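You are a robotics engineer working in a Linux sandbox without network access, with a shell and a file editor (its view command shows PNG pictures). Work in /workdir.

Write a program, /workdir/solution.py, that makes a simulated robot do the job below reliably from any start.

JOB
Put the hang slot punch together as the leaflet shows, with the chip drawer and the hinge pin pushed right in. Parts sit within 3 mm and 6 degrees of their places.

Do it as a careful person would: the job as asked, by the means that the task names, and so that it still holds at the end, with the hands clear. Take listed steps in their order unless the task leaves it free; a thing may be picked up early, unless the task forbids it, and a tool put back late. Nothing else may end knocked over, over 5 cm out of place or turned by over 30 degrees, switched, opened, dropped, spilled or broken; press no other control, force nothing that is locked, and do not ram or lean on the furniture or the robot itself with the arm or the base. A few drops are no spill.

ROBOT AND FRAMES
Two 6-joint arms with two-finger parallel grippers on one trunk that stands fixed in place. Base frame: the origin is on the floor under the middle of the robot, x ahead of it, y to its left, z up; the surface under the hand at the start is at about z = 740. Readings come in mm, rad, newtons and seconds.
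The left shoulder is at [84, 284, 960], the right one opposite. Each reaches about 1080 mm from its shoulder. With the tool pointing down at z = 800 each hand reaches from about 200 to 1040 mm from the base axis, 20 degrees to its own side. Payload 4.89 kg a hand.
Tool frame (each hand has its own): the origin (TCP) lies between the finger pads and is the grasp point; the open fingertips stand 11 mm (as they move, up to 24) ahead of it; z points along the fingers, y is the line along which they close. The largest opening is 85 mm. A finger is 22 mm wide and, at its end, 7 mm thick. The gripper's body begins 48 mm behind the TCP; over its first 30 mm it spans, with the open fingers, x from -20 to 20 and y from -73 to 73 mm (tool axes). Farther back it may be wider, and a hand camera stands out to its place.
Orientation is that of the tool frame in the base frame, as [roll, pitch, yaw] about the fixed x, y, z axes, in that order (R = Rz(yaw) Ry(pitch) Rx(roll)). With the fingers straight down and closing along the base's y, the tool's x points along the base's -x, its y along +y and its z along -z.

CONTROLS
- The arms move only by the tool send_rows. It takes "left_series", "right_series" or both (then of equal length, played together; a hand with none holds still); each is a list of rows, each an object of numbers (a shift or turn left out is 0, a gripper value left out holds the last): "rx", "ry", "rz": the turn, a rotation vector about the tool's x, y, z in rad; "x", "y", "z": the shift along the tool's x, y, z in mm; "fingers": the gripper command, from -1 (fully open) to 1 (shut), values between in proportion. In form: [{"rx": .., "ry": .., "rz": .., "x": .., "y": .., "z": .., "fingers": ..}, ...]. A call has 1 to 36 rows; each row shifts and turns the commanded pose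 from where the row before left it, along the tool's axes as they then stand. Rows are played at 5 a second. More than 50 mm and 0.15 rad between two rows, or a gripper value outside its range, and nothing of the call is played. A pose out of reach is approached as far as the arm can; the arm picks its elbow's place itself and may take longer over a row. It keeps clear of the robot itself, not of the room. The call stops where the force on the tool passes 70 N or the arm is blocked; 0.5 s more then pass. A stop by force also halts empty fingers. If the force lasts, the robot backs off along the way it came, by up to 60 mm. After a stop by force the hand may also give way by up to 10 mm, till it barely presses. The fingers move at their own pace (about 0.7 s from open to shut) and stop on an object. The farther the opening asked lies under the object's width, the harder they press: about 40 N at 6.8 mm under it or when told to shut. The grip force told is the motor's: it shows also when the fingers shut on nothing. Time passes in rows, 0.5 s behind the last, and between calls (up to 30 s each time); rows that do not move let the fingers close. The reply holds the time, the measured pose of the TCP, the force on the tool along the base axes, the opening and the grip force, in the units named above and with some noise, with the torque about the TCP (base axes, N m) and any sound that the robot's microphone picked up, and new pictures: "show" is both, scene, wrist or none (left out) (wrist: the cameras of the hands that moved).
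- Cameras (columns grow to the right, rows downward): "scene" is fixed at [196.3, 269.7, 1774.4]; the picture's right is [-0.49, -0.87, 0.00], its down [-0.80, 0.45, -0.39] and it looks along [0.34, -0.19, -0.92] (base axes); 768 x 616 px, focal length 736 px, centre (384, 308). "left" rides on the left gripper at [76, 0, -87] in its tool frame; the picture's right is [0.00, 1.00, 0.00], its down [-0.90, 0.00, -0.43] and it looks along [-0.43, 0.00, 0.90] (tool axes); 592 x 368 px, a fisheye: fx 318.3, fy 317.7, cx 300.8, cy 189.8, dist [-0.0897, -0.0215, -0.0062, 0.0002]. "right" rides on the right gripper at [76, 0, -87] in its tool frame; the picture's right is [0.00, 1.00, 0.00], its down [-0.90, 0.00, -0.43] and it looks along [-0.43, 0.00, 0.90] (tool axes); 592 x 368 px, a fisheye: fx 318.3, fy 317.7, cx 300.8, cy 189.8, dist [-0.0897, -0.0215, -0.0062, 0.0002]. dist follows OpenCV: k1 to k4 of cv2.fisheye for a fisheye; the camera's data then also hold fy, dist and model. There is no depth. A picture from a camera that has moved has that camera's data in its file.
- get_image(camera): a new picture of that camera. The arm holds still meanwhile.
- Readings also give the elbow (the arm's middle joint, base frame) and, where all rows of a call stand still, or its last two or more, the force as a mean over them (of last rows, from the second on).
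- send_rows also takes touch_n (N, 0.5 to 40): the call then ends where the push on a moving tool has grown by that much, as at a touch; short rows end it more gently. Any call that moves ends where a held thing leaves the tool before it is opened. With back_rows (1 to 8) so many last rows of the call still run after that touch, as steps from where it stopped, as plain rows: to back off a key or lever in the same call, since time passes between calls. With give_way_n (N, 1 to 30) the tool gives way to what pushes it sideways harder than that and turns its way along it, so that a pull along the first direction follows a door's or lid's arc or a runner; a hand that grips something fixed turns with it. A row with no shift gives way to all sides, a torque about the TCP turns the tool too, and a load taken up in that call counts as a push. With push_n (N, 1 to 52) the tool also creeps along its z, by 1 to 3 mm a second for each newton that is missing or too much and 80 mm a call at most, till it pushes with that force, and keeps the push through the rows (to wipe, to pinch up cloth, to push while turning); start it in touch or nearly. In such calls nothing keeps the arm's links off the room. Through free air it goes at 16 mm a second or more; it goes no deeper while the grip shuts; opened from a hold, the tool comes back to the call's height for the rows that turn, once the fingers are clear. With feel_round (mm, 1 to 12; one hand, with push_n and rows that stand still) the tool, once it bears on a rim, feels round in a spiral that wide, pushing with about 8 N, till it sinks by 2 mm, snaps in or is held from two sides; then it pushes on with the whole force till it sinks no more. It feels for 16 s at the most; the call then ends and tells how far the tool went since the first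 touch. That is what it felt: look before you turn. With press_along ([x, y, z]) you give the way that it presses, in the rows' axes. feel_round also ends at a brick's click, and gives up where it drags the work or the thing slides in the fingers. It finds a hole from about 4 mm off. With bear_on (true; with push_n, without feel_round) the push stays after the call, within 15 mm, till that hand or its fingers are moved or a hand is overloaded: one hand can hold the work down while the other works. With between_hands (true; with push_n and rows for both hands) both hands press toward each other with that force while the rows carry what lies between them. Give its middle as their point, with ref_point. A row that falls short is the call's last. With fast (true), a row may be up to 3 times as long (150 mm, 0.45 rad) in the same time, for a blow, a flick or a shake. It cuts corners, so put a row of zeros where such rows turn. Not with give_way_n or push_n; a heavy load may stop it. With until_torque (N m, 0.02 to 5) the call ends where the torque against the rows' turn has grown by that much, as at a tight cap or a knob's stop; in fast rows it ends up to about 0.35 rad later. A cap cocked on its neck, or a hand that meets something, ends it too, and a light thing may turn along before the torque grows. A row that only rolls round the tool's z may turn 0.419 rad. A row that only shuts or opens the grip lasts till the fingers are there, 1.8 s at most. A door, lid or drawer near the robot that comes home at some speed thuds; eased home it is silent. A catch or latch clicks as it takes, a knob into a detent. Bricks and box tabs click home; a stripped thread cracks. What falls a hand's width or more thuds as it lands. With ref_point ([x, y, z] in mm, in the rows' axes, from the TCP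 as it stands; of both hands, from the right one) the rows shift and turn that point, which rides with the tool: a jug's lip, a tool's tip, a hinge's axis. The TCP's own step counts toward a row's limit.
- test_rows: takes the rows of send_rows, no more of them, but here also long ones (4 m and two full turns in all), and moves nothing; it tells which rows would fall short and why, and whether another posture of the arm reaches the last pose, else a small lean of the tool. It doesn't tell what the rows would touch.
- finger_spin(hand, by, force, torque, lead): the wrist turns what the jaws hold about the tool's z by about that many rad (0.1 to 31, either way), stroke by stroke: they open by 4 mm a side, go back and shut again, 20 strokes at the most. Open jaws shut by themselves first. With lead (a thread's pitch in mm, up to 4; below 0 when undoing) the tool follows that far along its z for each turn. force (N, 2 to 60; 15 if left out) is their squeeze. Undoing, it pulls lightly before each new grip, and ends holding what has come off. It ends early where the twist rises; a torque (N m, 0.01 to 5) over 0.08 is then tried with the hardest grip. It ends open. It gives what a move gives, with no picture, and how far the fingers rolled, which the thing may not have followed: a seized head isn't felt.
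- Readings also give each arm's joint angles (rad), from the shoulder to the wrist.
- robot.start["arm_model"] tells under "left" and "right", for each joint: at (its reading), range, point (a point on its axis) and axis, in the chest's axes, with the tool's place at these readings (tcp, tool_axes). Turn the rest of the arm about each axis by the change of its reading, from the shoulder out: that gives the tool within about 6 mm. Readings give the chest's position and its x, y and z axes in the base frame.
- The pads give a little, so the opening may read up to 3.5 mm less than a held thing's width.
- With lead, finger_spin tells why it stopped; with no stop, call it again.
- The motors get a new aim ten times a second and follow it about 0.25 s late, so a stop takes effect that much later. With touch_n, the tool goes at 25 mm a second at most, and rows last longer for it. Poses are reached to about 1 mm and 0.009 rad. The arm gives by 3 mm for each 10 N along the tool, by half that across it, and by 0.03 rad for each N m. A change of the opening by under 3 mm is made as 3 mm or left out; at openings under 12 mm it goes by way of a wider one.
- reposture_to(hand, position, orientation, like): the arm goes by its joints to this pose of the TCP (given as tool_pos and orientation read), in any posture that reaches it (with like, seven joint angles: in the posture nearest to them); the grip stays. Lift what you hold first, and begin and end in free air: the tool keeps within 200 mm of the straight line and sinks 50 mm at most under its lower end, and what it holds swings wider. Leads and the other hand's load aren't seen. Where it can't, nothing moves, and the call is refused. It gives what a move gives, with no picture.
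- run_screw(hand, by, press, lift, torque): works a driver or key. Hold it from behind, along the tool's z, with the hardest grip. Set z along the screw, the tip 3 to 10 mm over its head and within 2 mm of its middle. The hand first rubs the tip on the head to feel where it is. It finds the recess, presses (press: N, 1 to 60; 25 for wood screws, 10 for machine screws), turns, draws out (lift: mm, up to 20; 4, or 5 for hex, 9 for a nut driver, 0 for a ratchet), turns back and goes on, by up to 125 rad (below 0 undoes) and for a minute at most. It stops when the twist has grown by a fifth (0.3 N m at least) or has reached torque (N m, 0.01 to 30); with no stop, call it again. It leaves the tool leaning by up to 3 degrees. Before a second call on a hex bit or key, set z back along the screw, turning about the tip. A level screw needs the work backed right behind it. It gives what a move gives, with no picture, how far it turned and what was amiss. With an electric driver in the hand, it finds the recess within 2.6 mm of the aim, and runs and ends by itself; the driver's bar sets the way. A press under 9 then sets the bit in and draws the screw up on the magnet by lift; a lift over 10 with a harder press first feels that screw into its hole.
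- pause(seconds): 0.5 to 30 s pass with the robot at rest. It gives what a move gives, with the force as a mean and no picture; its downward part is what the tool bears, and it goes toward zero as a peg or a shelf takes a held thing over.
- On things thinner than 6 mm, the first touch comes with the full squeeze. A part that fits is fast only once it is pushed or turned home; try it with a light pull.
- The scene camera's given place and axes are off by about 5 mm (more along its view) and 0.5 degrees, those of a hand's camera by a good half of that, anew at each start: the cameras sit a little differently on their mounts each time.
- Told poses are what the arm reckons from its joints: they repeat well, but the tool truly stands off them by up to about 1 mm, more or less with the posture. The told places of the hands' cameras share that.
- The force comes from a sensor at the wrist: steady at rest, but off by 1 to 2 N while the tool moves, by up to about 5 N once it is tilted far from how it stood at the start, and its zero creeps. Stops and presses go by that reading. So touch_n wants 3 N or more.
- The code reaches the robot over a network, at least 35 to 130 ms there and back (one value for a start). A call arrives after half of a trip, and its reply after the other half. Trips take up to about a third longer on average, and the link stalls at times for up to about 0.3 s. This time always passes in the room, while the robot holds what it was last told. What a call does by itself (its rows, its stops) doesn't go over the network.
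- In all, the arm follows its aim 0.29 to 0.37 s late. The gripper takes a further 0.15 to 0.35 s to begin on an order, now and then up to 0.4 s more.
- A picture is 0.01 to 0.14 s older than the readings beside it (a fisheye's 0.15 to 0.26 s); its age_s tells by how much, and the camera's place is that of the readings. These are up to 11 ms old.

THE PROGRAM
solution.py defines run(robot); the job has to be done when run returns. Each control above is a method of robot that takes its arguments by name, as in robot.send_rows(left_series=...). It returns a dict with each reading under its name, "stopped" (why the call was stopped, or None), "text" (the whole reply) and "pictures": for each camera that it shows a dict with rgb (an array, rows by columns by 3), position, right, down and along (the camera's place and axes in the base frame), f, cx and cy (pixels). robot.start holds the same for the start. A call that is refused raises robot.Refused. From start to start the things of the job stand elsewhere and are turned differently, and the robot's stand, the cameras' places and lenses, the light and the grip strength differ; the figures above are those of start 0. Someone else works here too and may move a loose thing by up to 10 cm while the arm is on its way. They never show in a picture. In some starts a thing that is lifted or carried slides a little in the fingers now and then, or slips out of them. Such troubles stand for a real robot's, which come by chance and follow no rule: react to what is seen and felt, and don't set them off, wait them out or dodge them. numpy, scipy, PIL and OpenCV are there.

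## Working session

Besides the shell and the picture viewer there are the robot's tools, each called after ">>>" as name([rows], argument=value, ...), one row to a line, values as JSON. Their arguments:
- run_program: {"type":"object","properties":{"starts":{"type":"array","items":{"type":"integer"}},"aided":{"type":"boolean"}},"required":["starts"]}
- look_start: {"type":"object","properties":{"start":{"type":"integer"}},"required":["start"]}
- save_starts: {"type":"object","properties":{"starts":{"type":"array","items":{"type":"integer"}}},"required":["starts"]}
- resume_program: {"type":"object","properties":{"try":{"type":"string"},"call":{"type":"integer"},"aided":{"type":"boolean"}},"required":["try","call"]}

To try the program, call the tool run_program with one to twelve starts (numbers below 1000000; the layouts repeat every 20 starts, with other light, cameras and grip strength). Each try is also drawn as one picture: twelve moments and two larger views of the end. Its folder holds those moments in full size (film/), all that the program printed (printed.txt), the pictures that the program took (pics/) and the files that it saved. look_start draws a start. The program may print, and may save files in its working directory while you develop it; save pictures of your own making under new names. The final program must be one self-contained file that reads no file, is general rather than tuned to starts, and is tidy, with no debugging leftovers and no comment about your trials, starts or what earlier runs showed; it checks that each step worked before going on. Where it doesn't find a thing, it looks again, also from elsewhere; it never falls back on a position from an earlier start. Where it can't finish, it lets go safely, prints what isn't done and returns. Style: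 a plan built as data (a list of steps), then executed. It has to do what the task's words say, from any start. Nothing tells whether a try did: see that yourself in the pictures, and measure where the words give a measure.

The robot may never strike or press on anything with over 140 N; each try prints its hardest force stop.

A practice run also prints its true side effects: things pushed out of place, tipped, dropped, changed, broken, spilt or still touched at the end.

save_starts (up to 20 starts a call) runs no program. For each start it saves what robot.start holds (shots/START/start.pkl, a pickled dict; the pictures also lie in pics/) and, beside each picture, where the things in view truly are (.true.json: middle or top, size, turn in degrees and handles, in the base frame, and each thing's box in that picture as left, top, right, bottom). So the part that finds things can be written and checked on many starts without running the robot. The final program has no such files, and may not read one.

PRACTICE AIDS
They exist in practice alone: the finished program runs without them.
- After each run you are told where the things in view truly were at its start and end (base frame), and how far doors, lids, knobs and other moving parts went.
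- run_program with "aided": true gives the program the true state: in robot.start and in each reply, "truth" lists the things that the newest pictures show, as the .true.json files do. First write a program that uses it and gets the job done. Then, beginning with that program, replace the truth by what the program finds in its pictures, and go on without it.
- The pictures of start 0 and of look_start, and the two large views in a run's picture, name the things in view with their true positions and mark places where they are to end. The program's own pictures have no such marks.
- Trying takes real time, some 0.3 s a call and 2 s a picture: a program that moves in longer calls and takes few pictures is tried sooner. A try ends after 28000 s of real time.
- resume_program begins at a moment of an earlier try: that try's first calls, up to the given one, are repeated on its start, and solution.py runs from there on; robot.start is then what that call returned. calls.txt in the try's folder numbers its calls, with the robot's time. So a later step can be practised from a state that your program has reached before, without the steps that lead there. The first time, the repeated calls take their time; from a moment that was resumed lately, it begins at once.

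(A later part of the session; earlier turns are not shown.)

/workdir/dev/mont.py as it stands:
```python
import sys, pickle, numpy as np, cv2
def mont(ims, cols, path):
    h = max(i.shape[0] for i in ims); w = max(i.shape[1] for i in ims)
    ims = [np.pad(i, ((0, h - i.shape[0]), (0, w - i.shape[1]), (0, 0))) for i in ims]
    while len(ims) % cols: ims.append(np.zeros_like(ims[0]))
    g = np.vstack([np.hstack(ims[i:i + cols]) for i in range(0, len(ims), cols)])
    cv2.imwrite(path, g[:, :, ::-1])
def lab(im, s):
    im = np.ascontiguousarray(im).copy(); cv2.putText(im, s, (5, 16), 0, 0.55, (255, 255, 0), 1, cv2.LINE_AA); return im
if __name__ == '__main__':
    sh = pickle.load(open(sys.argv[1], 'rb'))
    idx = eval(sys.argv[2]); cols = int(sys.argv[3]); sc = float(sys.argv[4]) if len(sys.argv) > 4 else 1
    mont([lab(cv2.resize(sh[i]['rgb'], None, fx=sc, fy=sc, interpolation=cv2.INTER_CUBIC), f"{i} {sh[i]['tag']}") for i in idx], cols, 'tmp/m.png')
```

View /workdir/tmp/m.png

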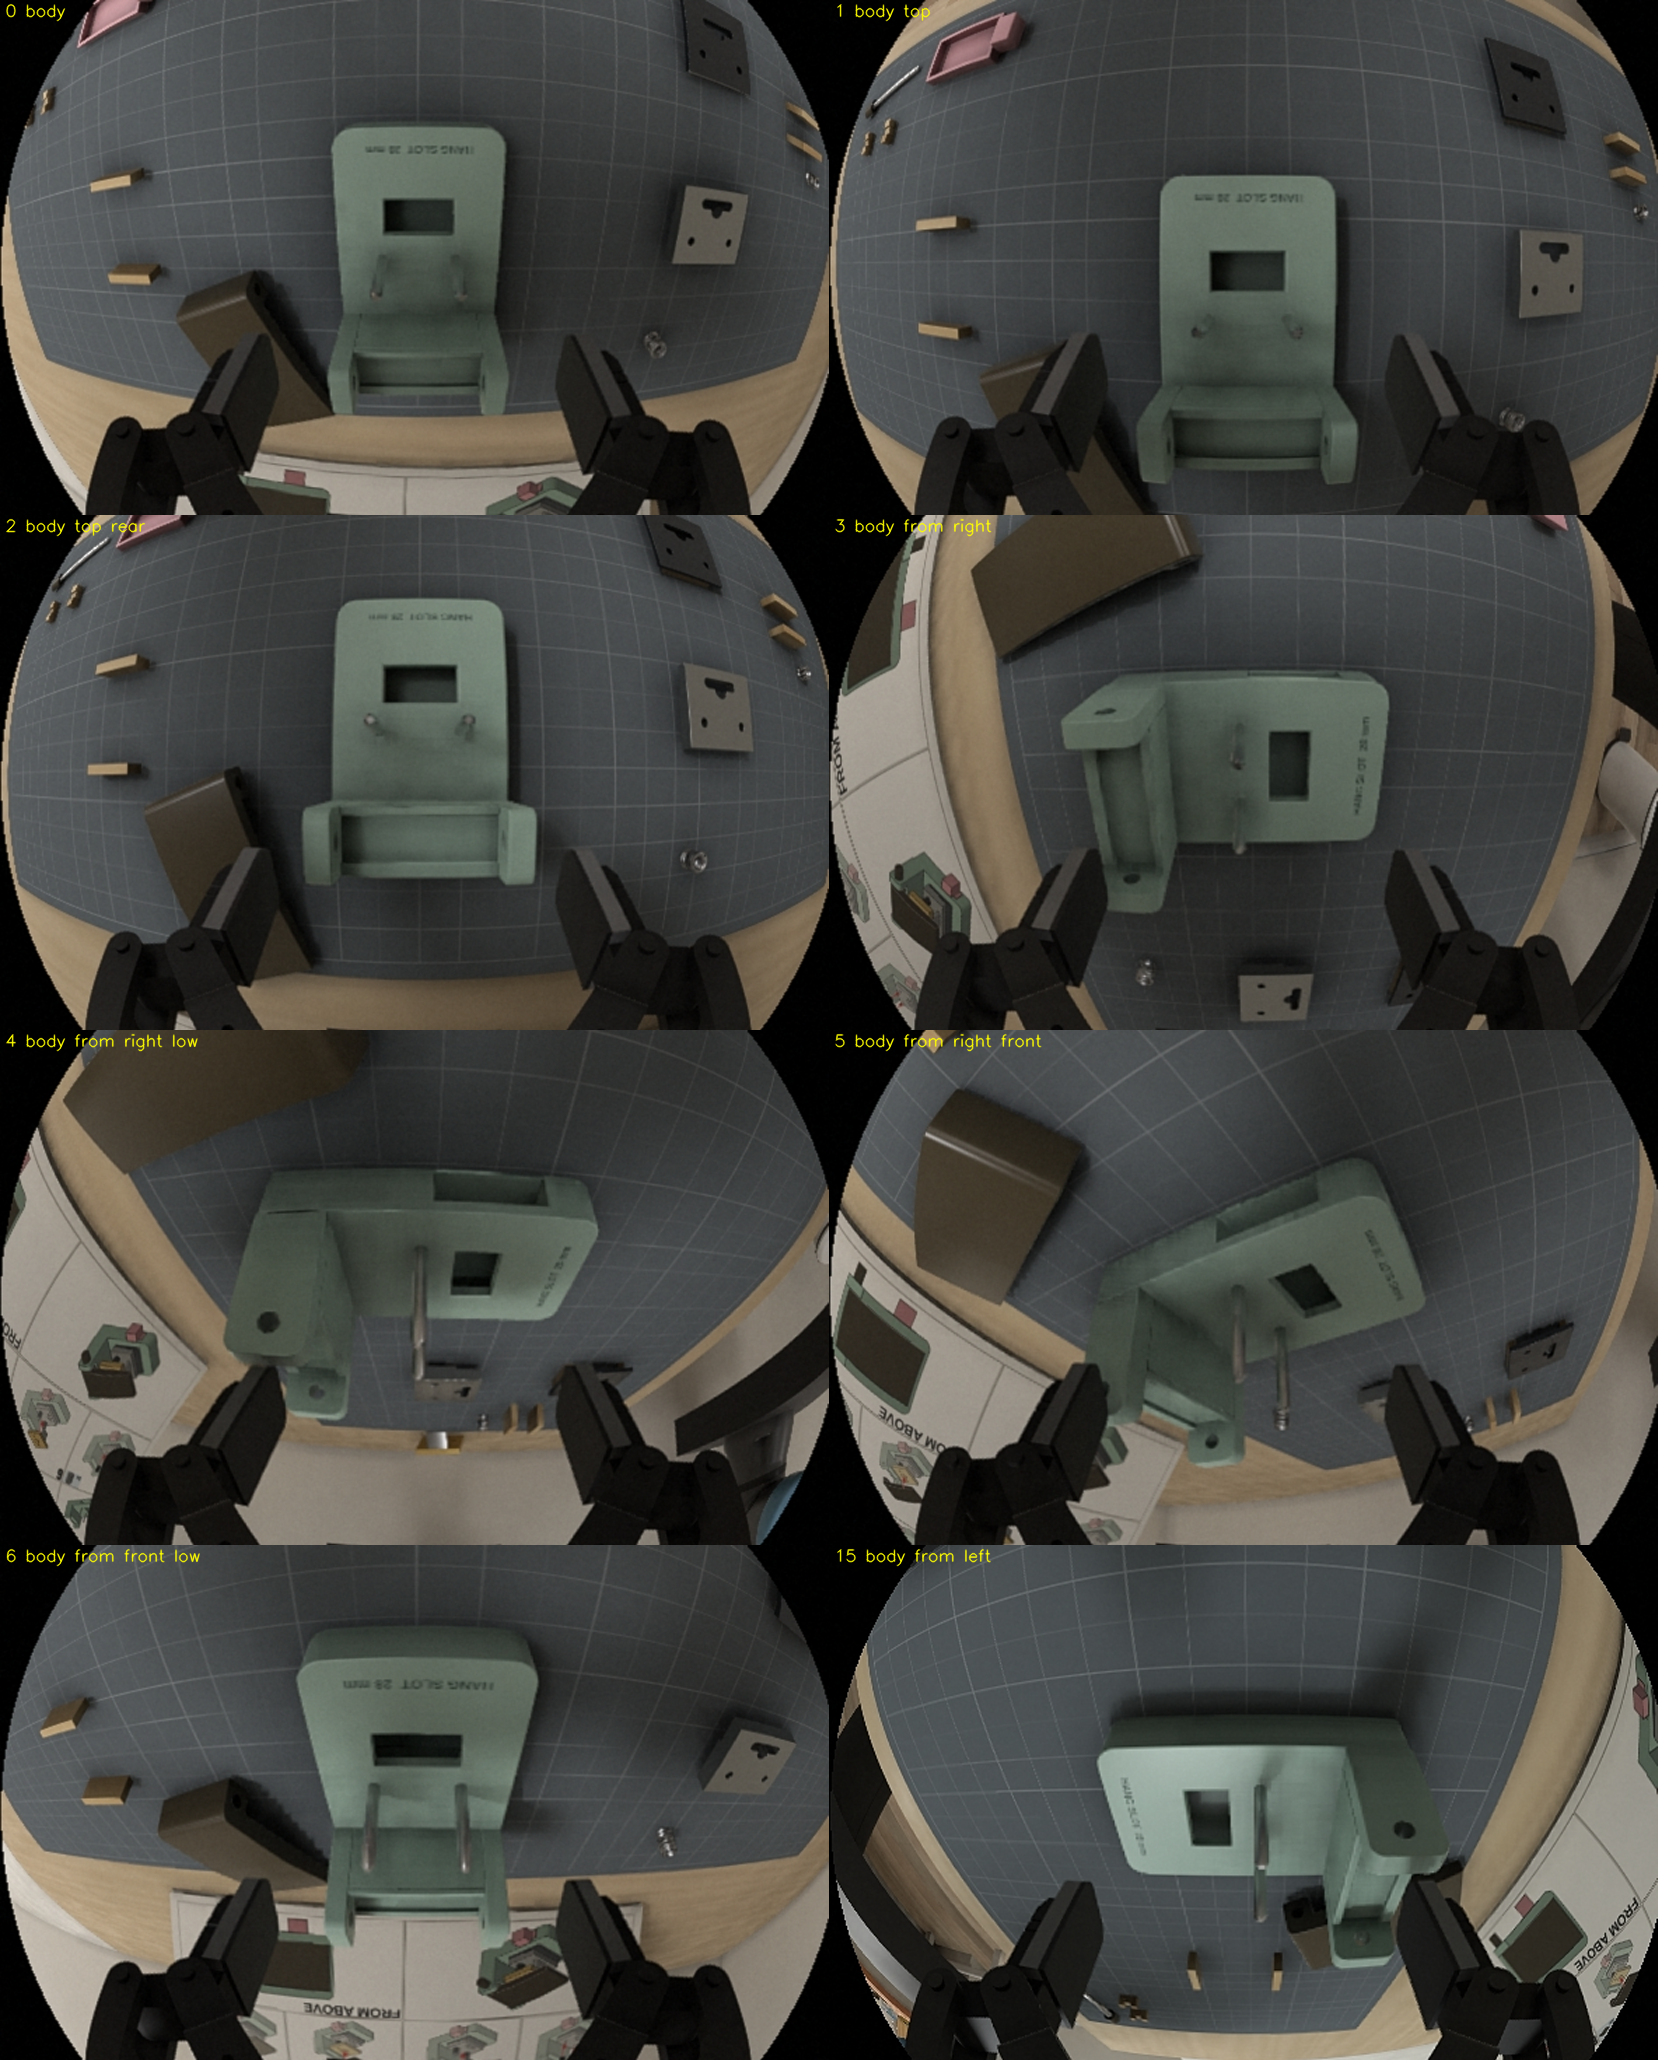

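```bash
cd /workdir; cat > dev/crop.py <<'EOF'
import sys, pickle, numpy as np, cv2
sys.path.insert(0,'dev')
from mont import mont, lab
sh = pickle.load(open(sys.argv[1], 'rb'))
idx = eval(sys.argv[2]); cols = int(sys.argv[3]); sc = float(sys.argv[4]); x0,y0,x1,y1 = eval(sys.argv[5])
gam = float(sys.argv[6]) if len(sys.argv)>6 else 0.7
mont([lab((255*(cv2.resize(sh[i]['rgb'][y0:y1,x0:x1], None, fx=sc, fy=sc, interpolation=cv2.INTER_CUBIC)/255.)**gam).astype(np.uint8), f"{i} {sh[i]['tag']}") for i in idx], cols, sys.argv[7] if len(sys.argv)>7 else 'tmp/m.png')
EOF
python3 dev/crop.py runs/002_start0/shots.pkl "[7,8,9,10,11,12,13,14]" 3 1.8 "150,60,450,320"; python3 dev/crop.py runs/002_start0/shots.pkl "range(16,28)" 3 2.4 "200,105,400,275" 0.6 tmp/m2.png
```

```text
(no output)
```

View /workdir/tmp/m.png

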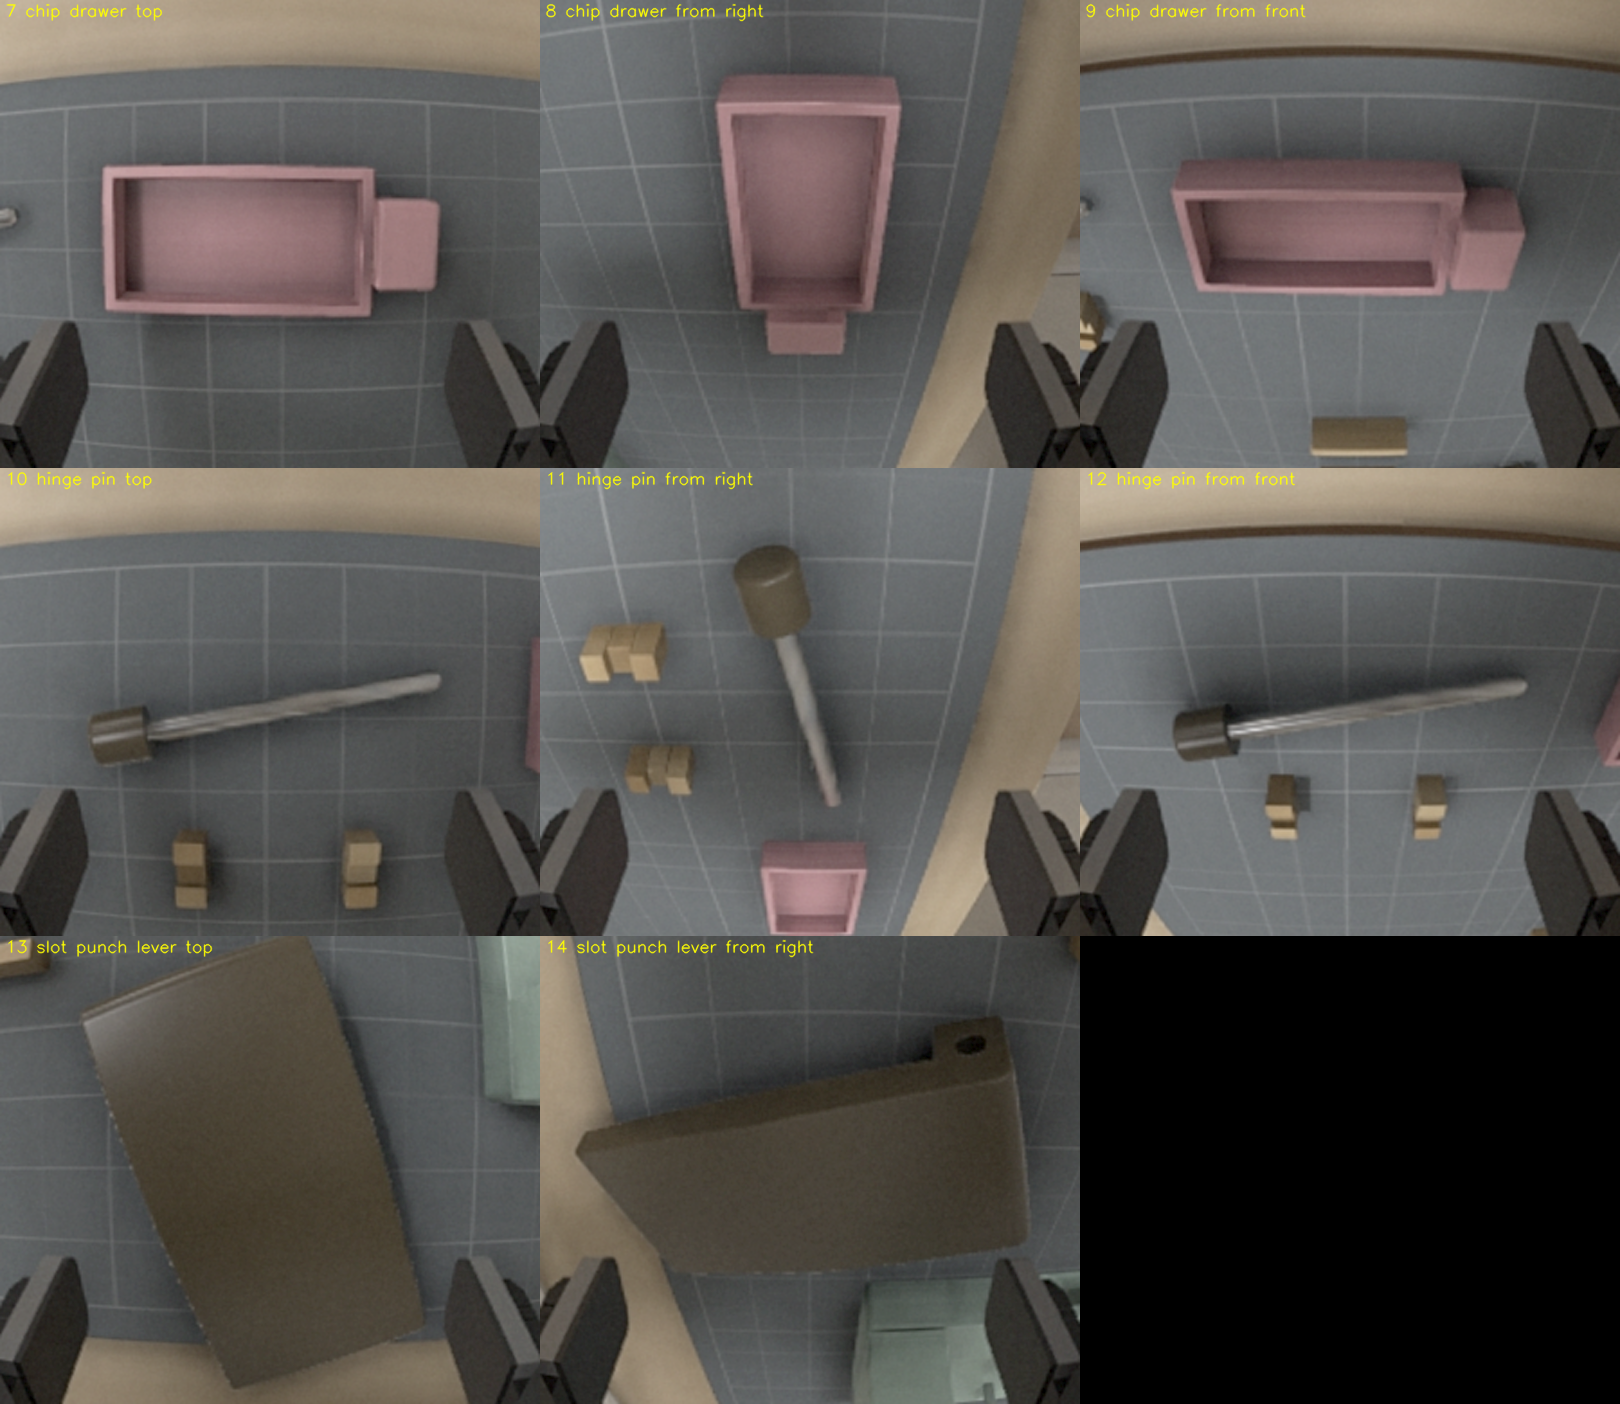

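View /workdir/tmp/m2.png

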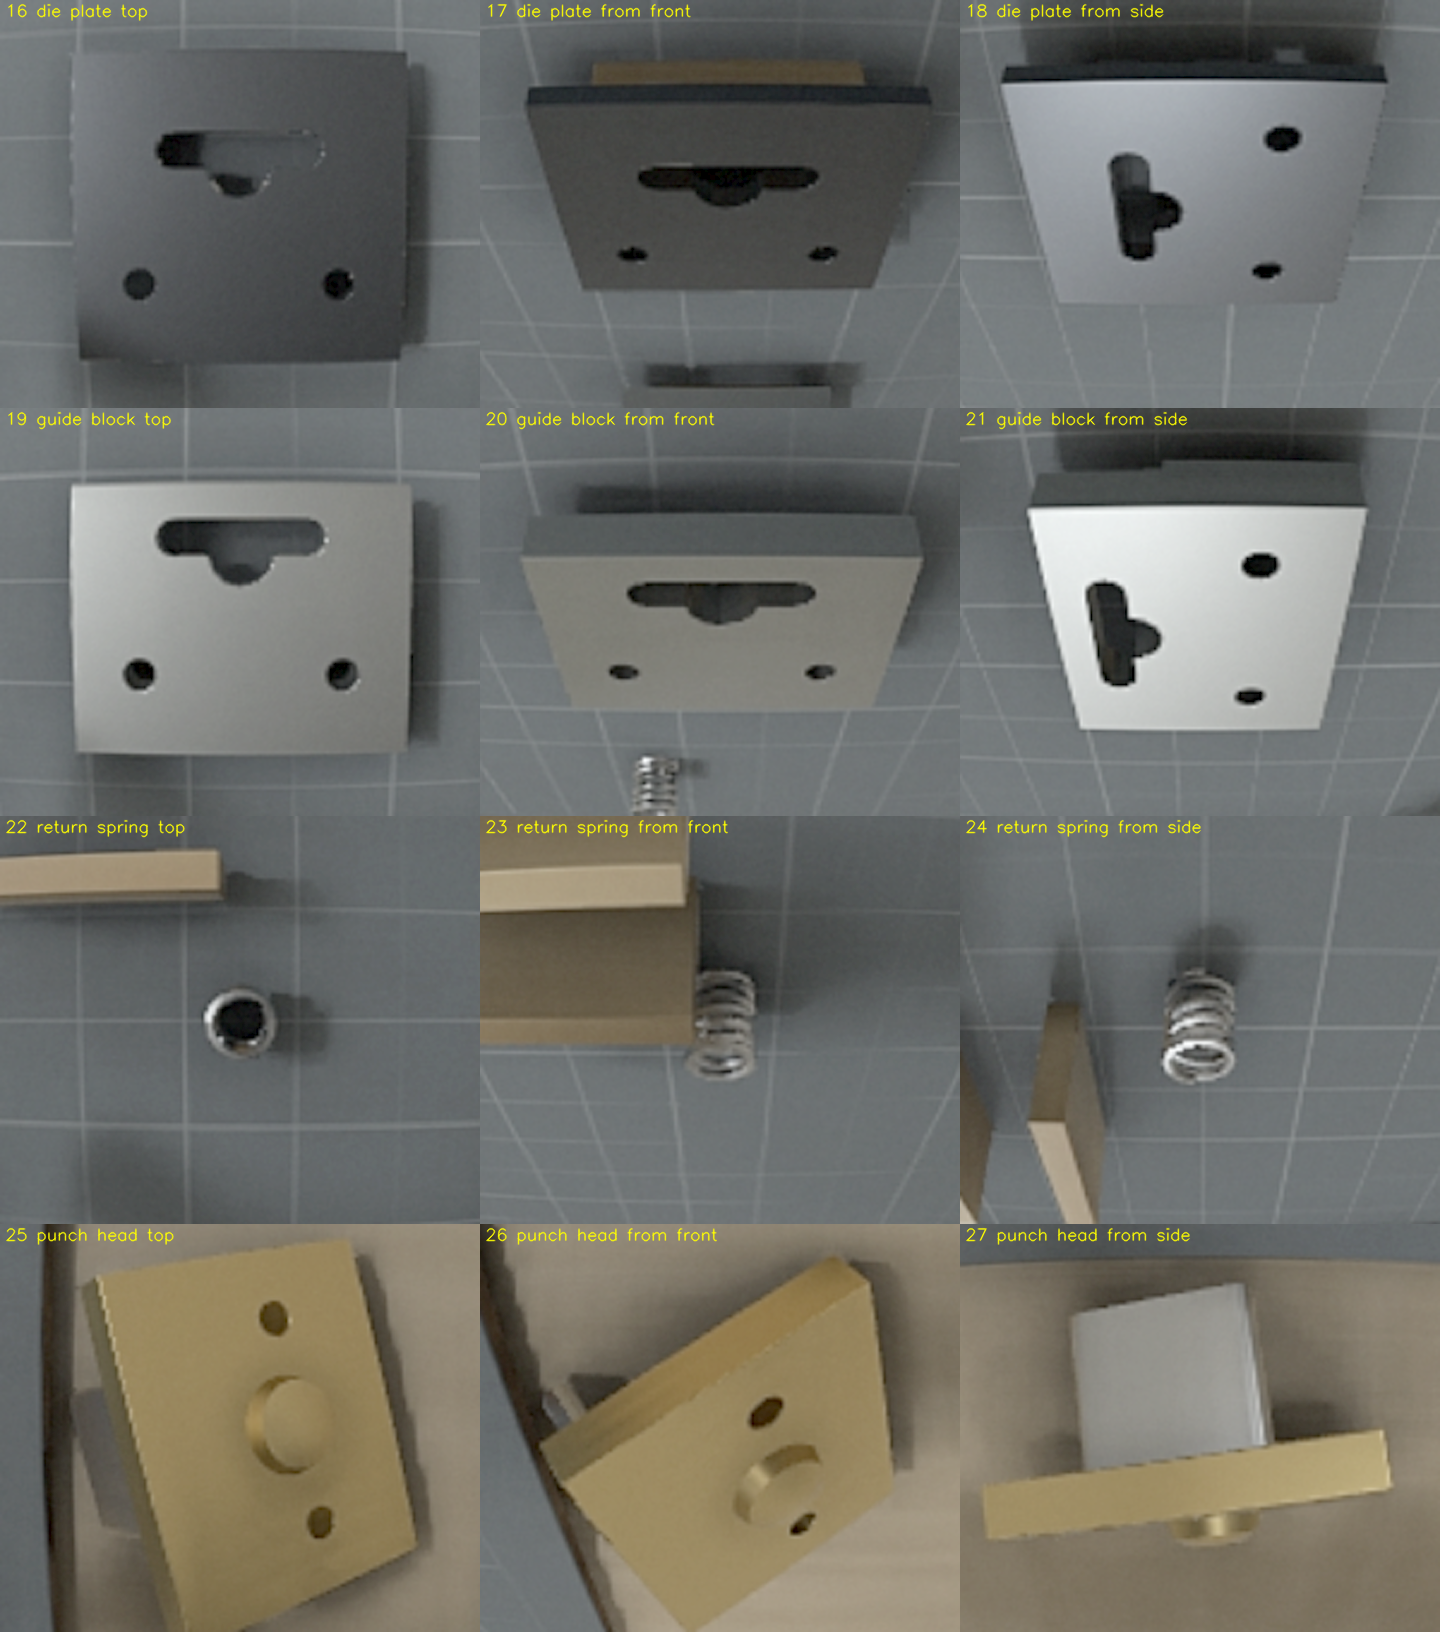

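```bash
cd /workdir; cat > dev/geom.py <<'EOF'
import math
import numpy as np
import cv2
from scipy.spatial.transform import Rotation as Rot

def pose(R=None, p=(0, 0, 0)):
    T = np.eye(4)
    if R is not None:
        T[:3, :3] = R
    T[:3, 3] = p
    return T
def inv(T):
    return pose(T[:3, :3].T, -T[:3, :3].T @ T[:3, 3])
def rx(a): return Rot.from_rotvec([math.radians(a), 0, 0]).as_matrix()
def ry(a): return Rot.from_rotvec([0, math.radians(a), 0]).as_matrix()
def rz(a): return Rot.from_rotvec([0, 0, math.radians(a)]).as_matrix()
def twist(v): return pose(Rot.from_rotvec(v[3:6]).as_matrix(), v[:3])
def apply(T, P): return np.asarray(P, float) @ T[:3, :3].T + T[:3, 3]

class View:
    def __init__(self, pic, fix=np.eye(4)):
        R = np.array([pic['right'], pic['down'], pic['along']], float).T
        self.told = pose(Rot.from_matrix(R).as_matrix(), pic['position'])
        self.T = self.told @ fix
        self.rgb = np.asarray(pic['rgb'])
        self.f = np.array([pic['f'], pic.get('fy', pic['f'])])
        self.c = np.array([pic['cx'], pic['cy']])
        self.dist = pic.get('dist')
    def pix(self, C):
        if self.dist is None:
            return C[..., :2] / np.maximum(C[..., 2:], 1e-3) * self.f + self.c
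        r = np.hypot(C[..., 0], C[..., 1]) + 1e-9
        th = np.minimum(np.arctan2(r, C[..., 2]), 1.3)
        k, s = self.dist, th * th
        return C[..., :2] * (th * (1 + s * (k[0] + s * (k[1] + s * (k[2] + s * k[3])))) / r)[..., None] * self.f + self.c
    def project(self, P):
        return self.pix(apply(inv(self.T), P))
    def ray(self, uv):
        m = (np.asarray(uv, float) - self.c) / self.f
        if self.dist is None:
            d = np.append(m, 1)
        else:
            th = np.linspace(0, 1.25, 2000); k, s = self.dist, th * th
            r = np.hypot(*m) + 1e-9
            t = np.interp(r, th * (1 + s * (k[0] + s * (k[1] + s * (k[2] + s * k[3])))), th)
            d = np.append(m / r * math.sin(t), math.cos(t))
        return self.T[:3, :3] @ d / np.linalg.norm(d)
    def ortho(self, o, a, b, ra, rb, res):
        A, B = np.meshgrid(np.arange(ra[0], ra[1], res), np.arange(rb[0], rb[1], res))
        uv = self.project(np.array(o) + A[..., None] * np.array(a) + B[..., None] * np.array(b)).astype(np.float32)
        return cv2.remap(self.rgb, uv[..., 0], uv[..., 1], cv2.INTER_CUBIC)
EOF
cat > dev/gridcal.py <<'EOF'
import sys, pickle; sys.path.insert(0,'dev')
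from geom import *
from mont import *
sh = pickle.load(open('runs/002_start0/shots.pkl','rb'))
ims=[]
for i in [1,3,9,19]:
    v=View(sh[i])
    o = [540,84,746] if i<5 else ([420,-100,746] if i==9 else [540,254,746])
    im=v.ortho(o,[0,-1,0],[-1,0,0],(-150,150),(-150,150),0.5)
    im=(255*(im/255.)**0.7).astype(np.uint8)
    for k in range(-140,141,20):
        cv2.line(im,(300+2*k,0),(300+2*k,10),(255,0,0)); cv2.line(im,(0,300+2*k),(10,300+2*k),(255,0,0))
    ims.append(lab(im,str(i)+str(o)))
mont(ims,2,'tmp/m.png')
EOF
python3 dev/gridcal.py
```

```text
(no output)
```

View /workdir/tmp/m.png

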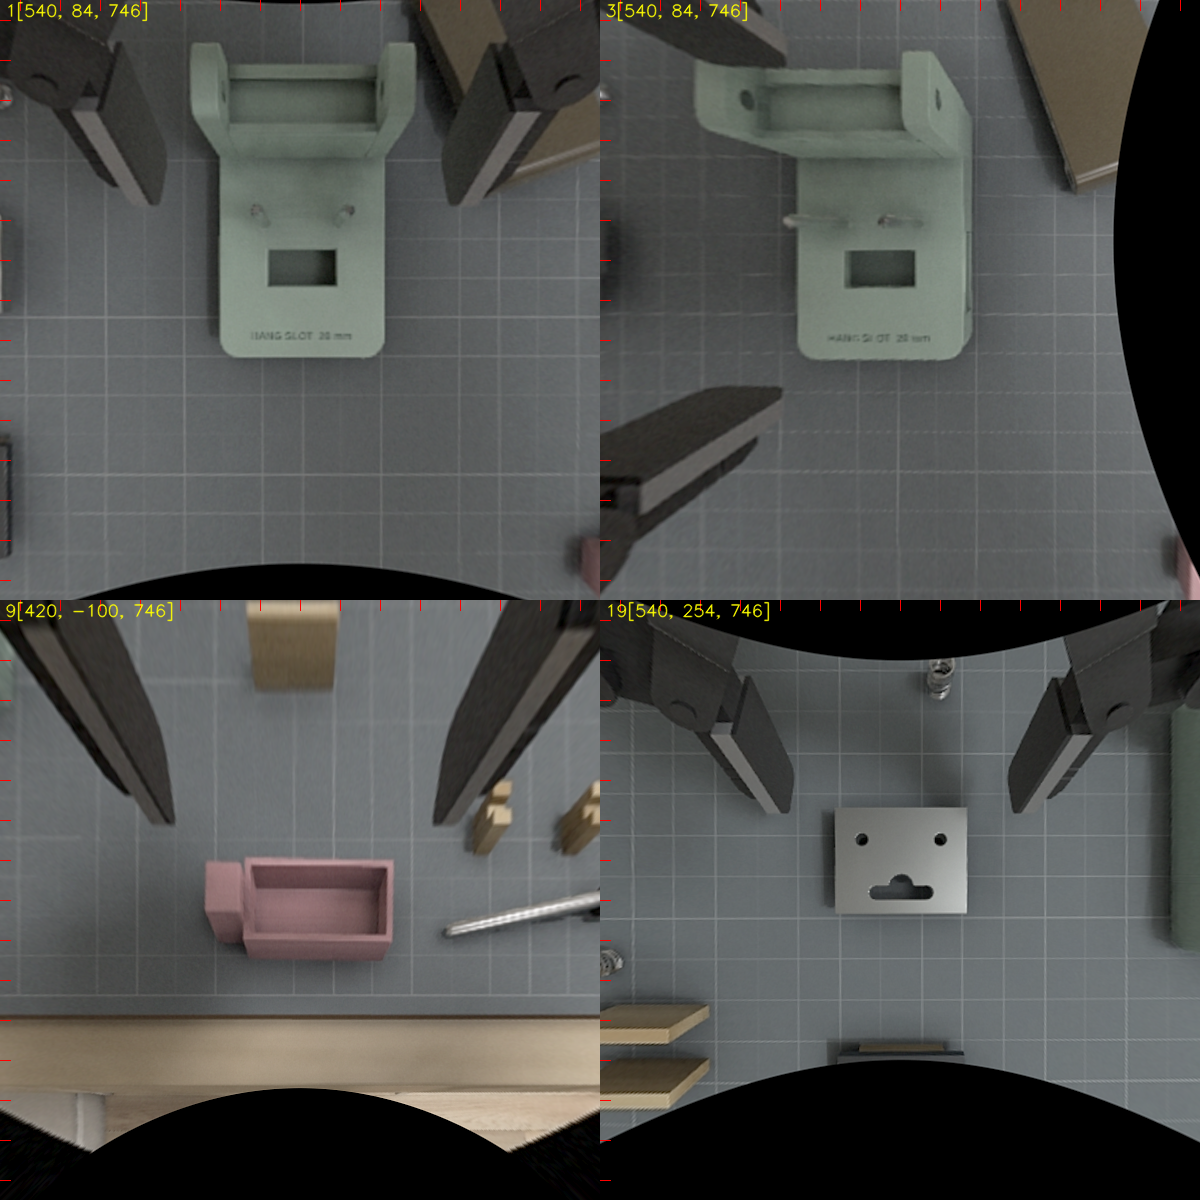

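```bash
cd /workdir; cat > dev/orth.py <<'EOF'
import sys, pickle; sys.path.insert(0,'dev')
from geom import *
from mont import *
def ruler(v, o, a, b, ra, rb, res, name, gam=0.6):
    im = v.ortho(o, a, b, ra, rb, res)
    im = (255*(im/255.)**gam).astype(np.uint8)
    im = np.ascontiguousarray(im[::-1]); H = im.shape[0]
    ov = im.copy()
    for k in range(int(np.ceil(ra[0]/10))*10, int(ra[1]), 10):
        x = int(round((k-ra[0])/res)); cv2.line(ov,(x,0),(x,H),(255,0,0)); cv2.putText(im,str(k),(x+2,H-3),0,0.35,(255,255,0))
    for k in range(int(np.ceil(rb[0]/10))*10, int(rb[1]), 10):
        y = H-1-int(round((k-rb[0])/res)); cv2.line(ov,(0,y),(im.shape[1],y),(255,0,0)); cv2.putText(im,str(k),(2,y-2),0,0.35,(255,255,0))
    im = np.where((ov==(255,0,0)).all(2)[...,None], (0.75*im+0.25*ov).astype(np.uint8), im)
    return lab(im, name)
if __name__=='__main__':
    sh = pickle.load(open('runs/002_start0/shots.pkl','rb'))
    B=np.array([574,84,746.]); X,Y,Z=np.eye(3)
    r=0.18
    ims=[ruler(View(sh[4]),B-36*Y,X,Z,(-70,70),(-10,80),r,'right'),
         ruler(View(sh[15]),B+36*Y,X,Z,(-70,70),(-10,80),r,'left'),
         ruler(View(sh[1]),B+20*Z,X,Y,(-70,70),(-45,45),r,'top z20'),
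         ruler(View(sh[2]),B+62*Z,X,Y,(-70,70),(-45,45),r,'top z62'),
         ruler(View(sh[6]),B+4*X,Y,Z,(-70,70),(-10,80),r,'x=4'),
         ruler(View(sh[6]),B+31*X,Y,Z,(-70,70),(-10,80),r,'x=31')]
    mont(ims,2,'tmp/m.png')
EOF
python3 dev/orth.py
```

```text
(no output)
```

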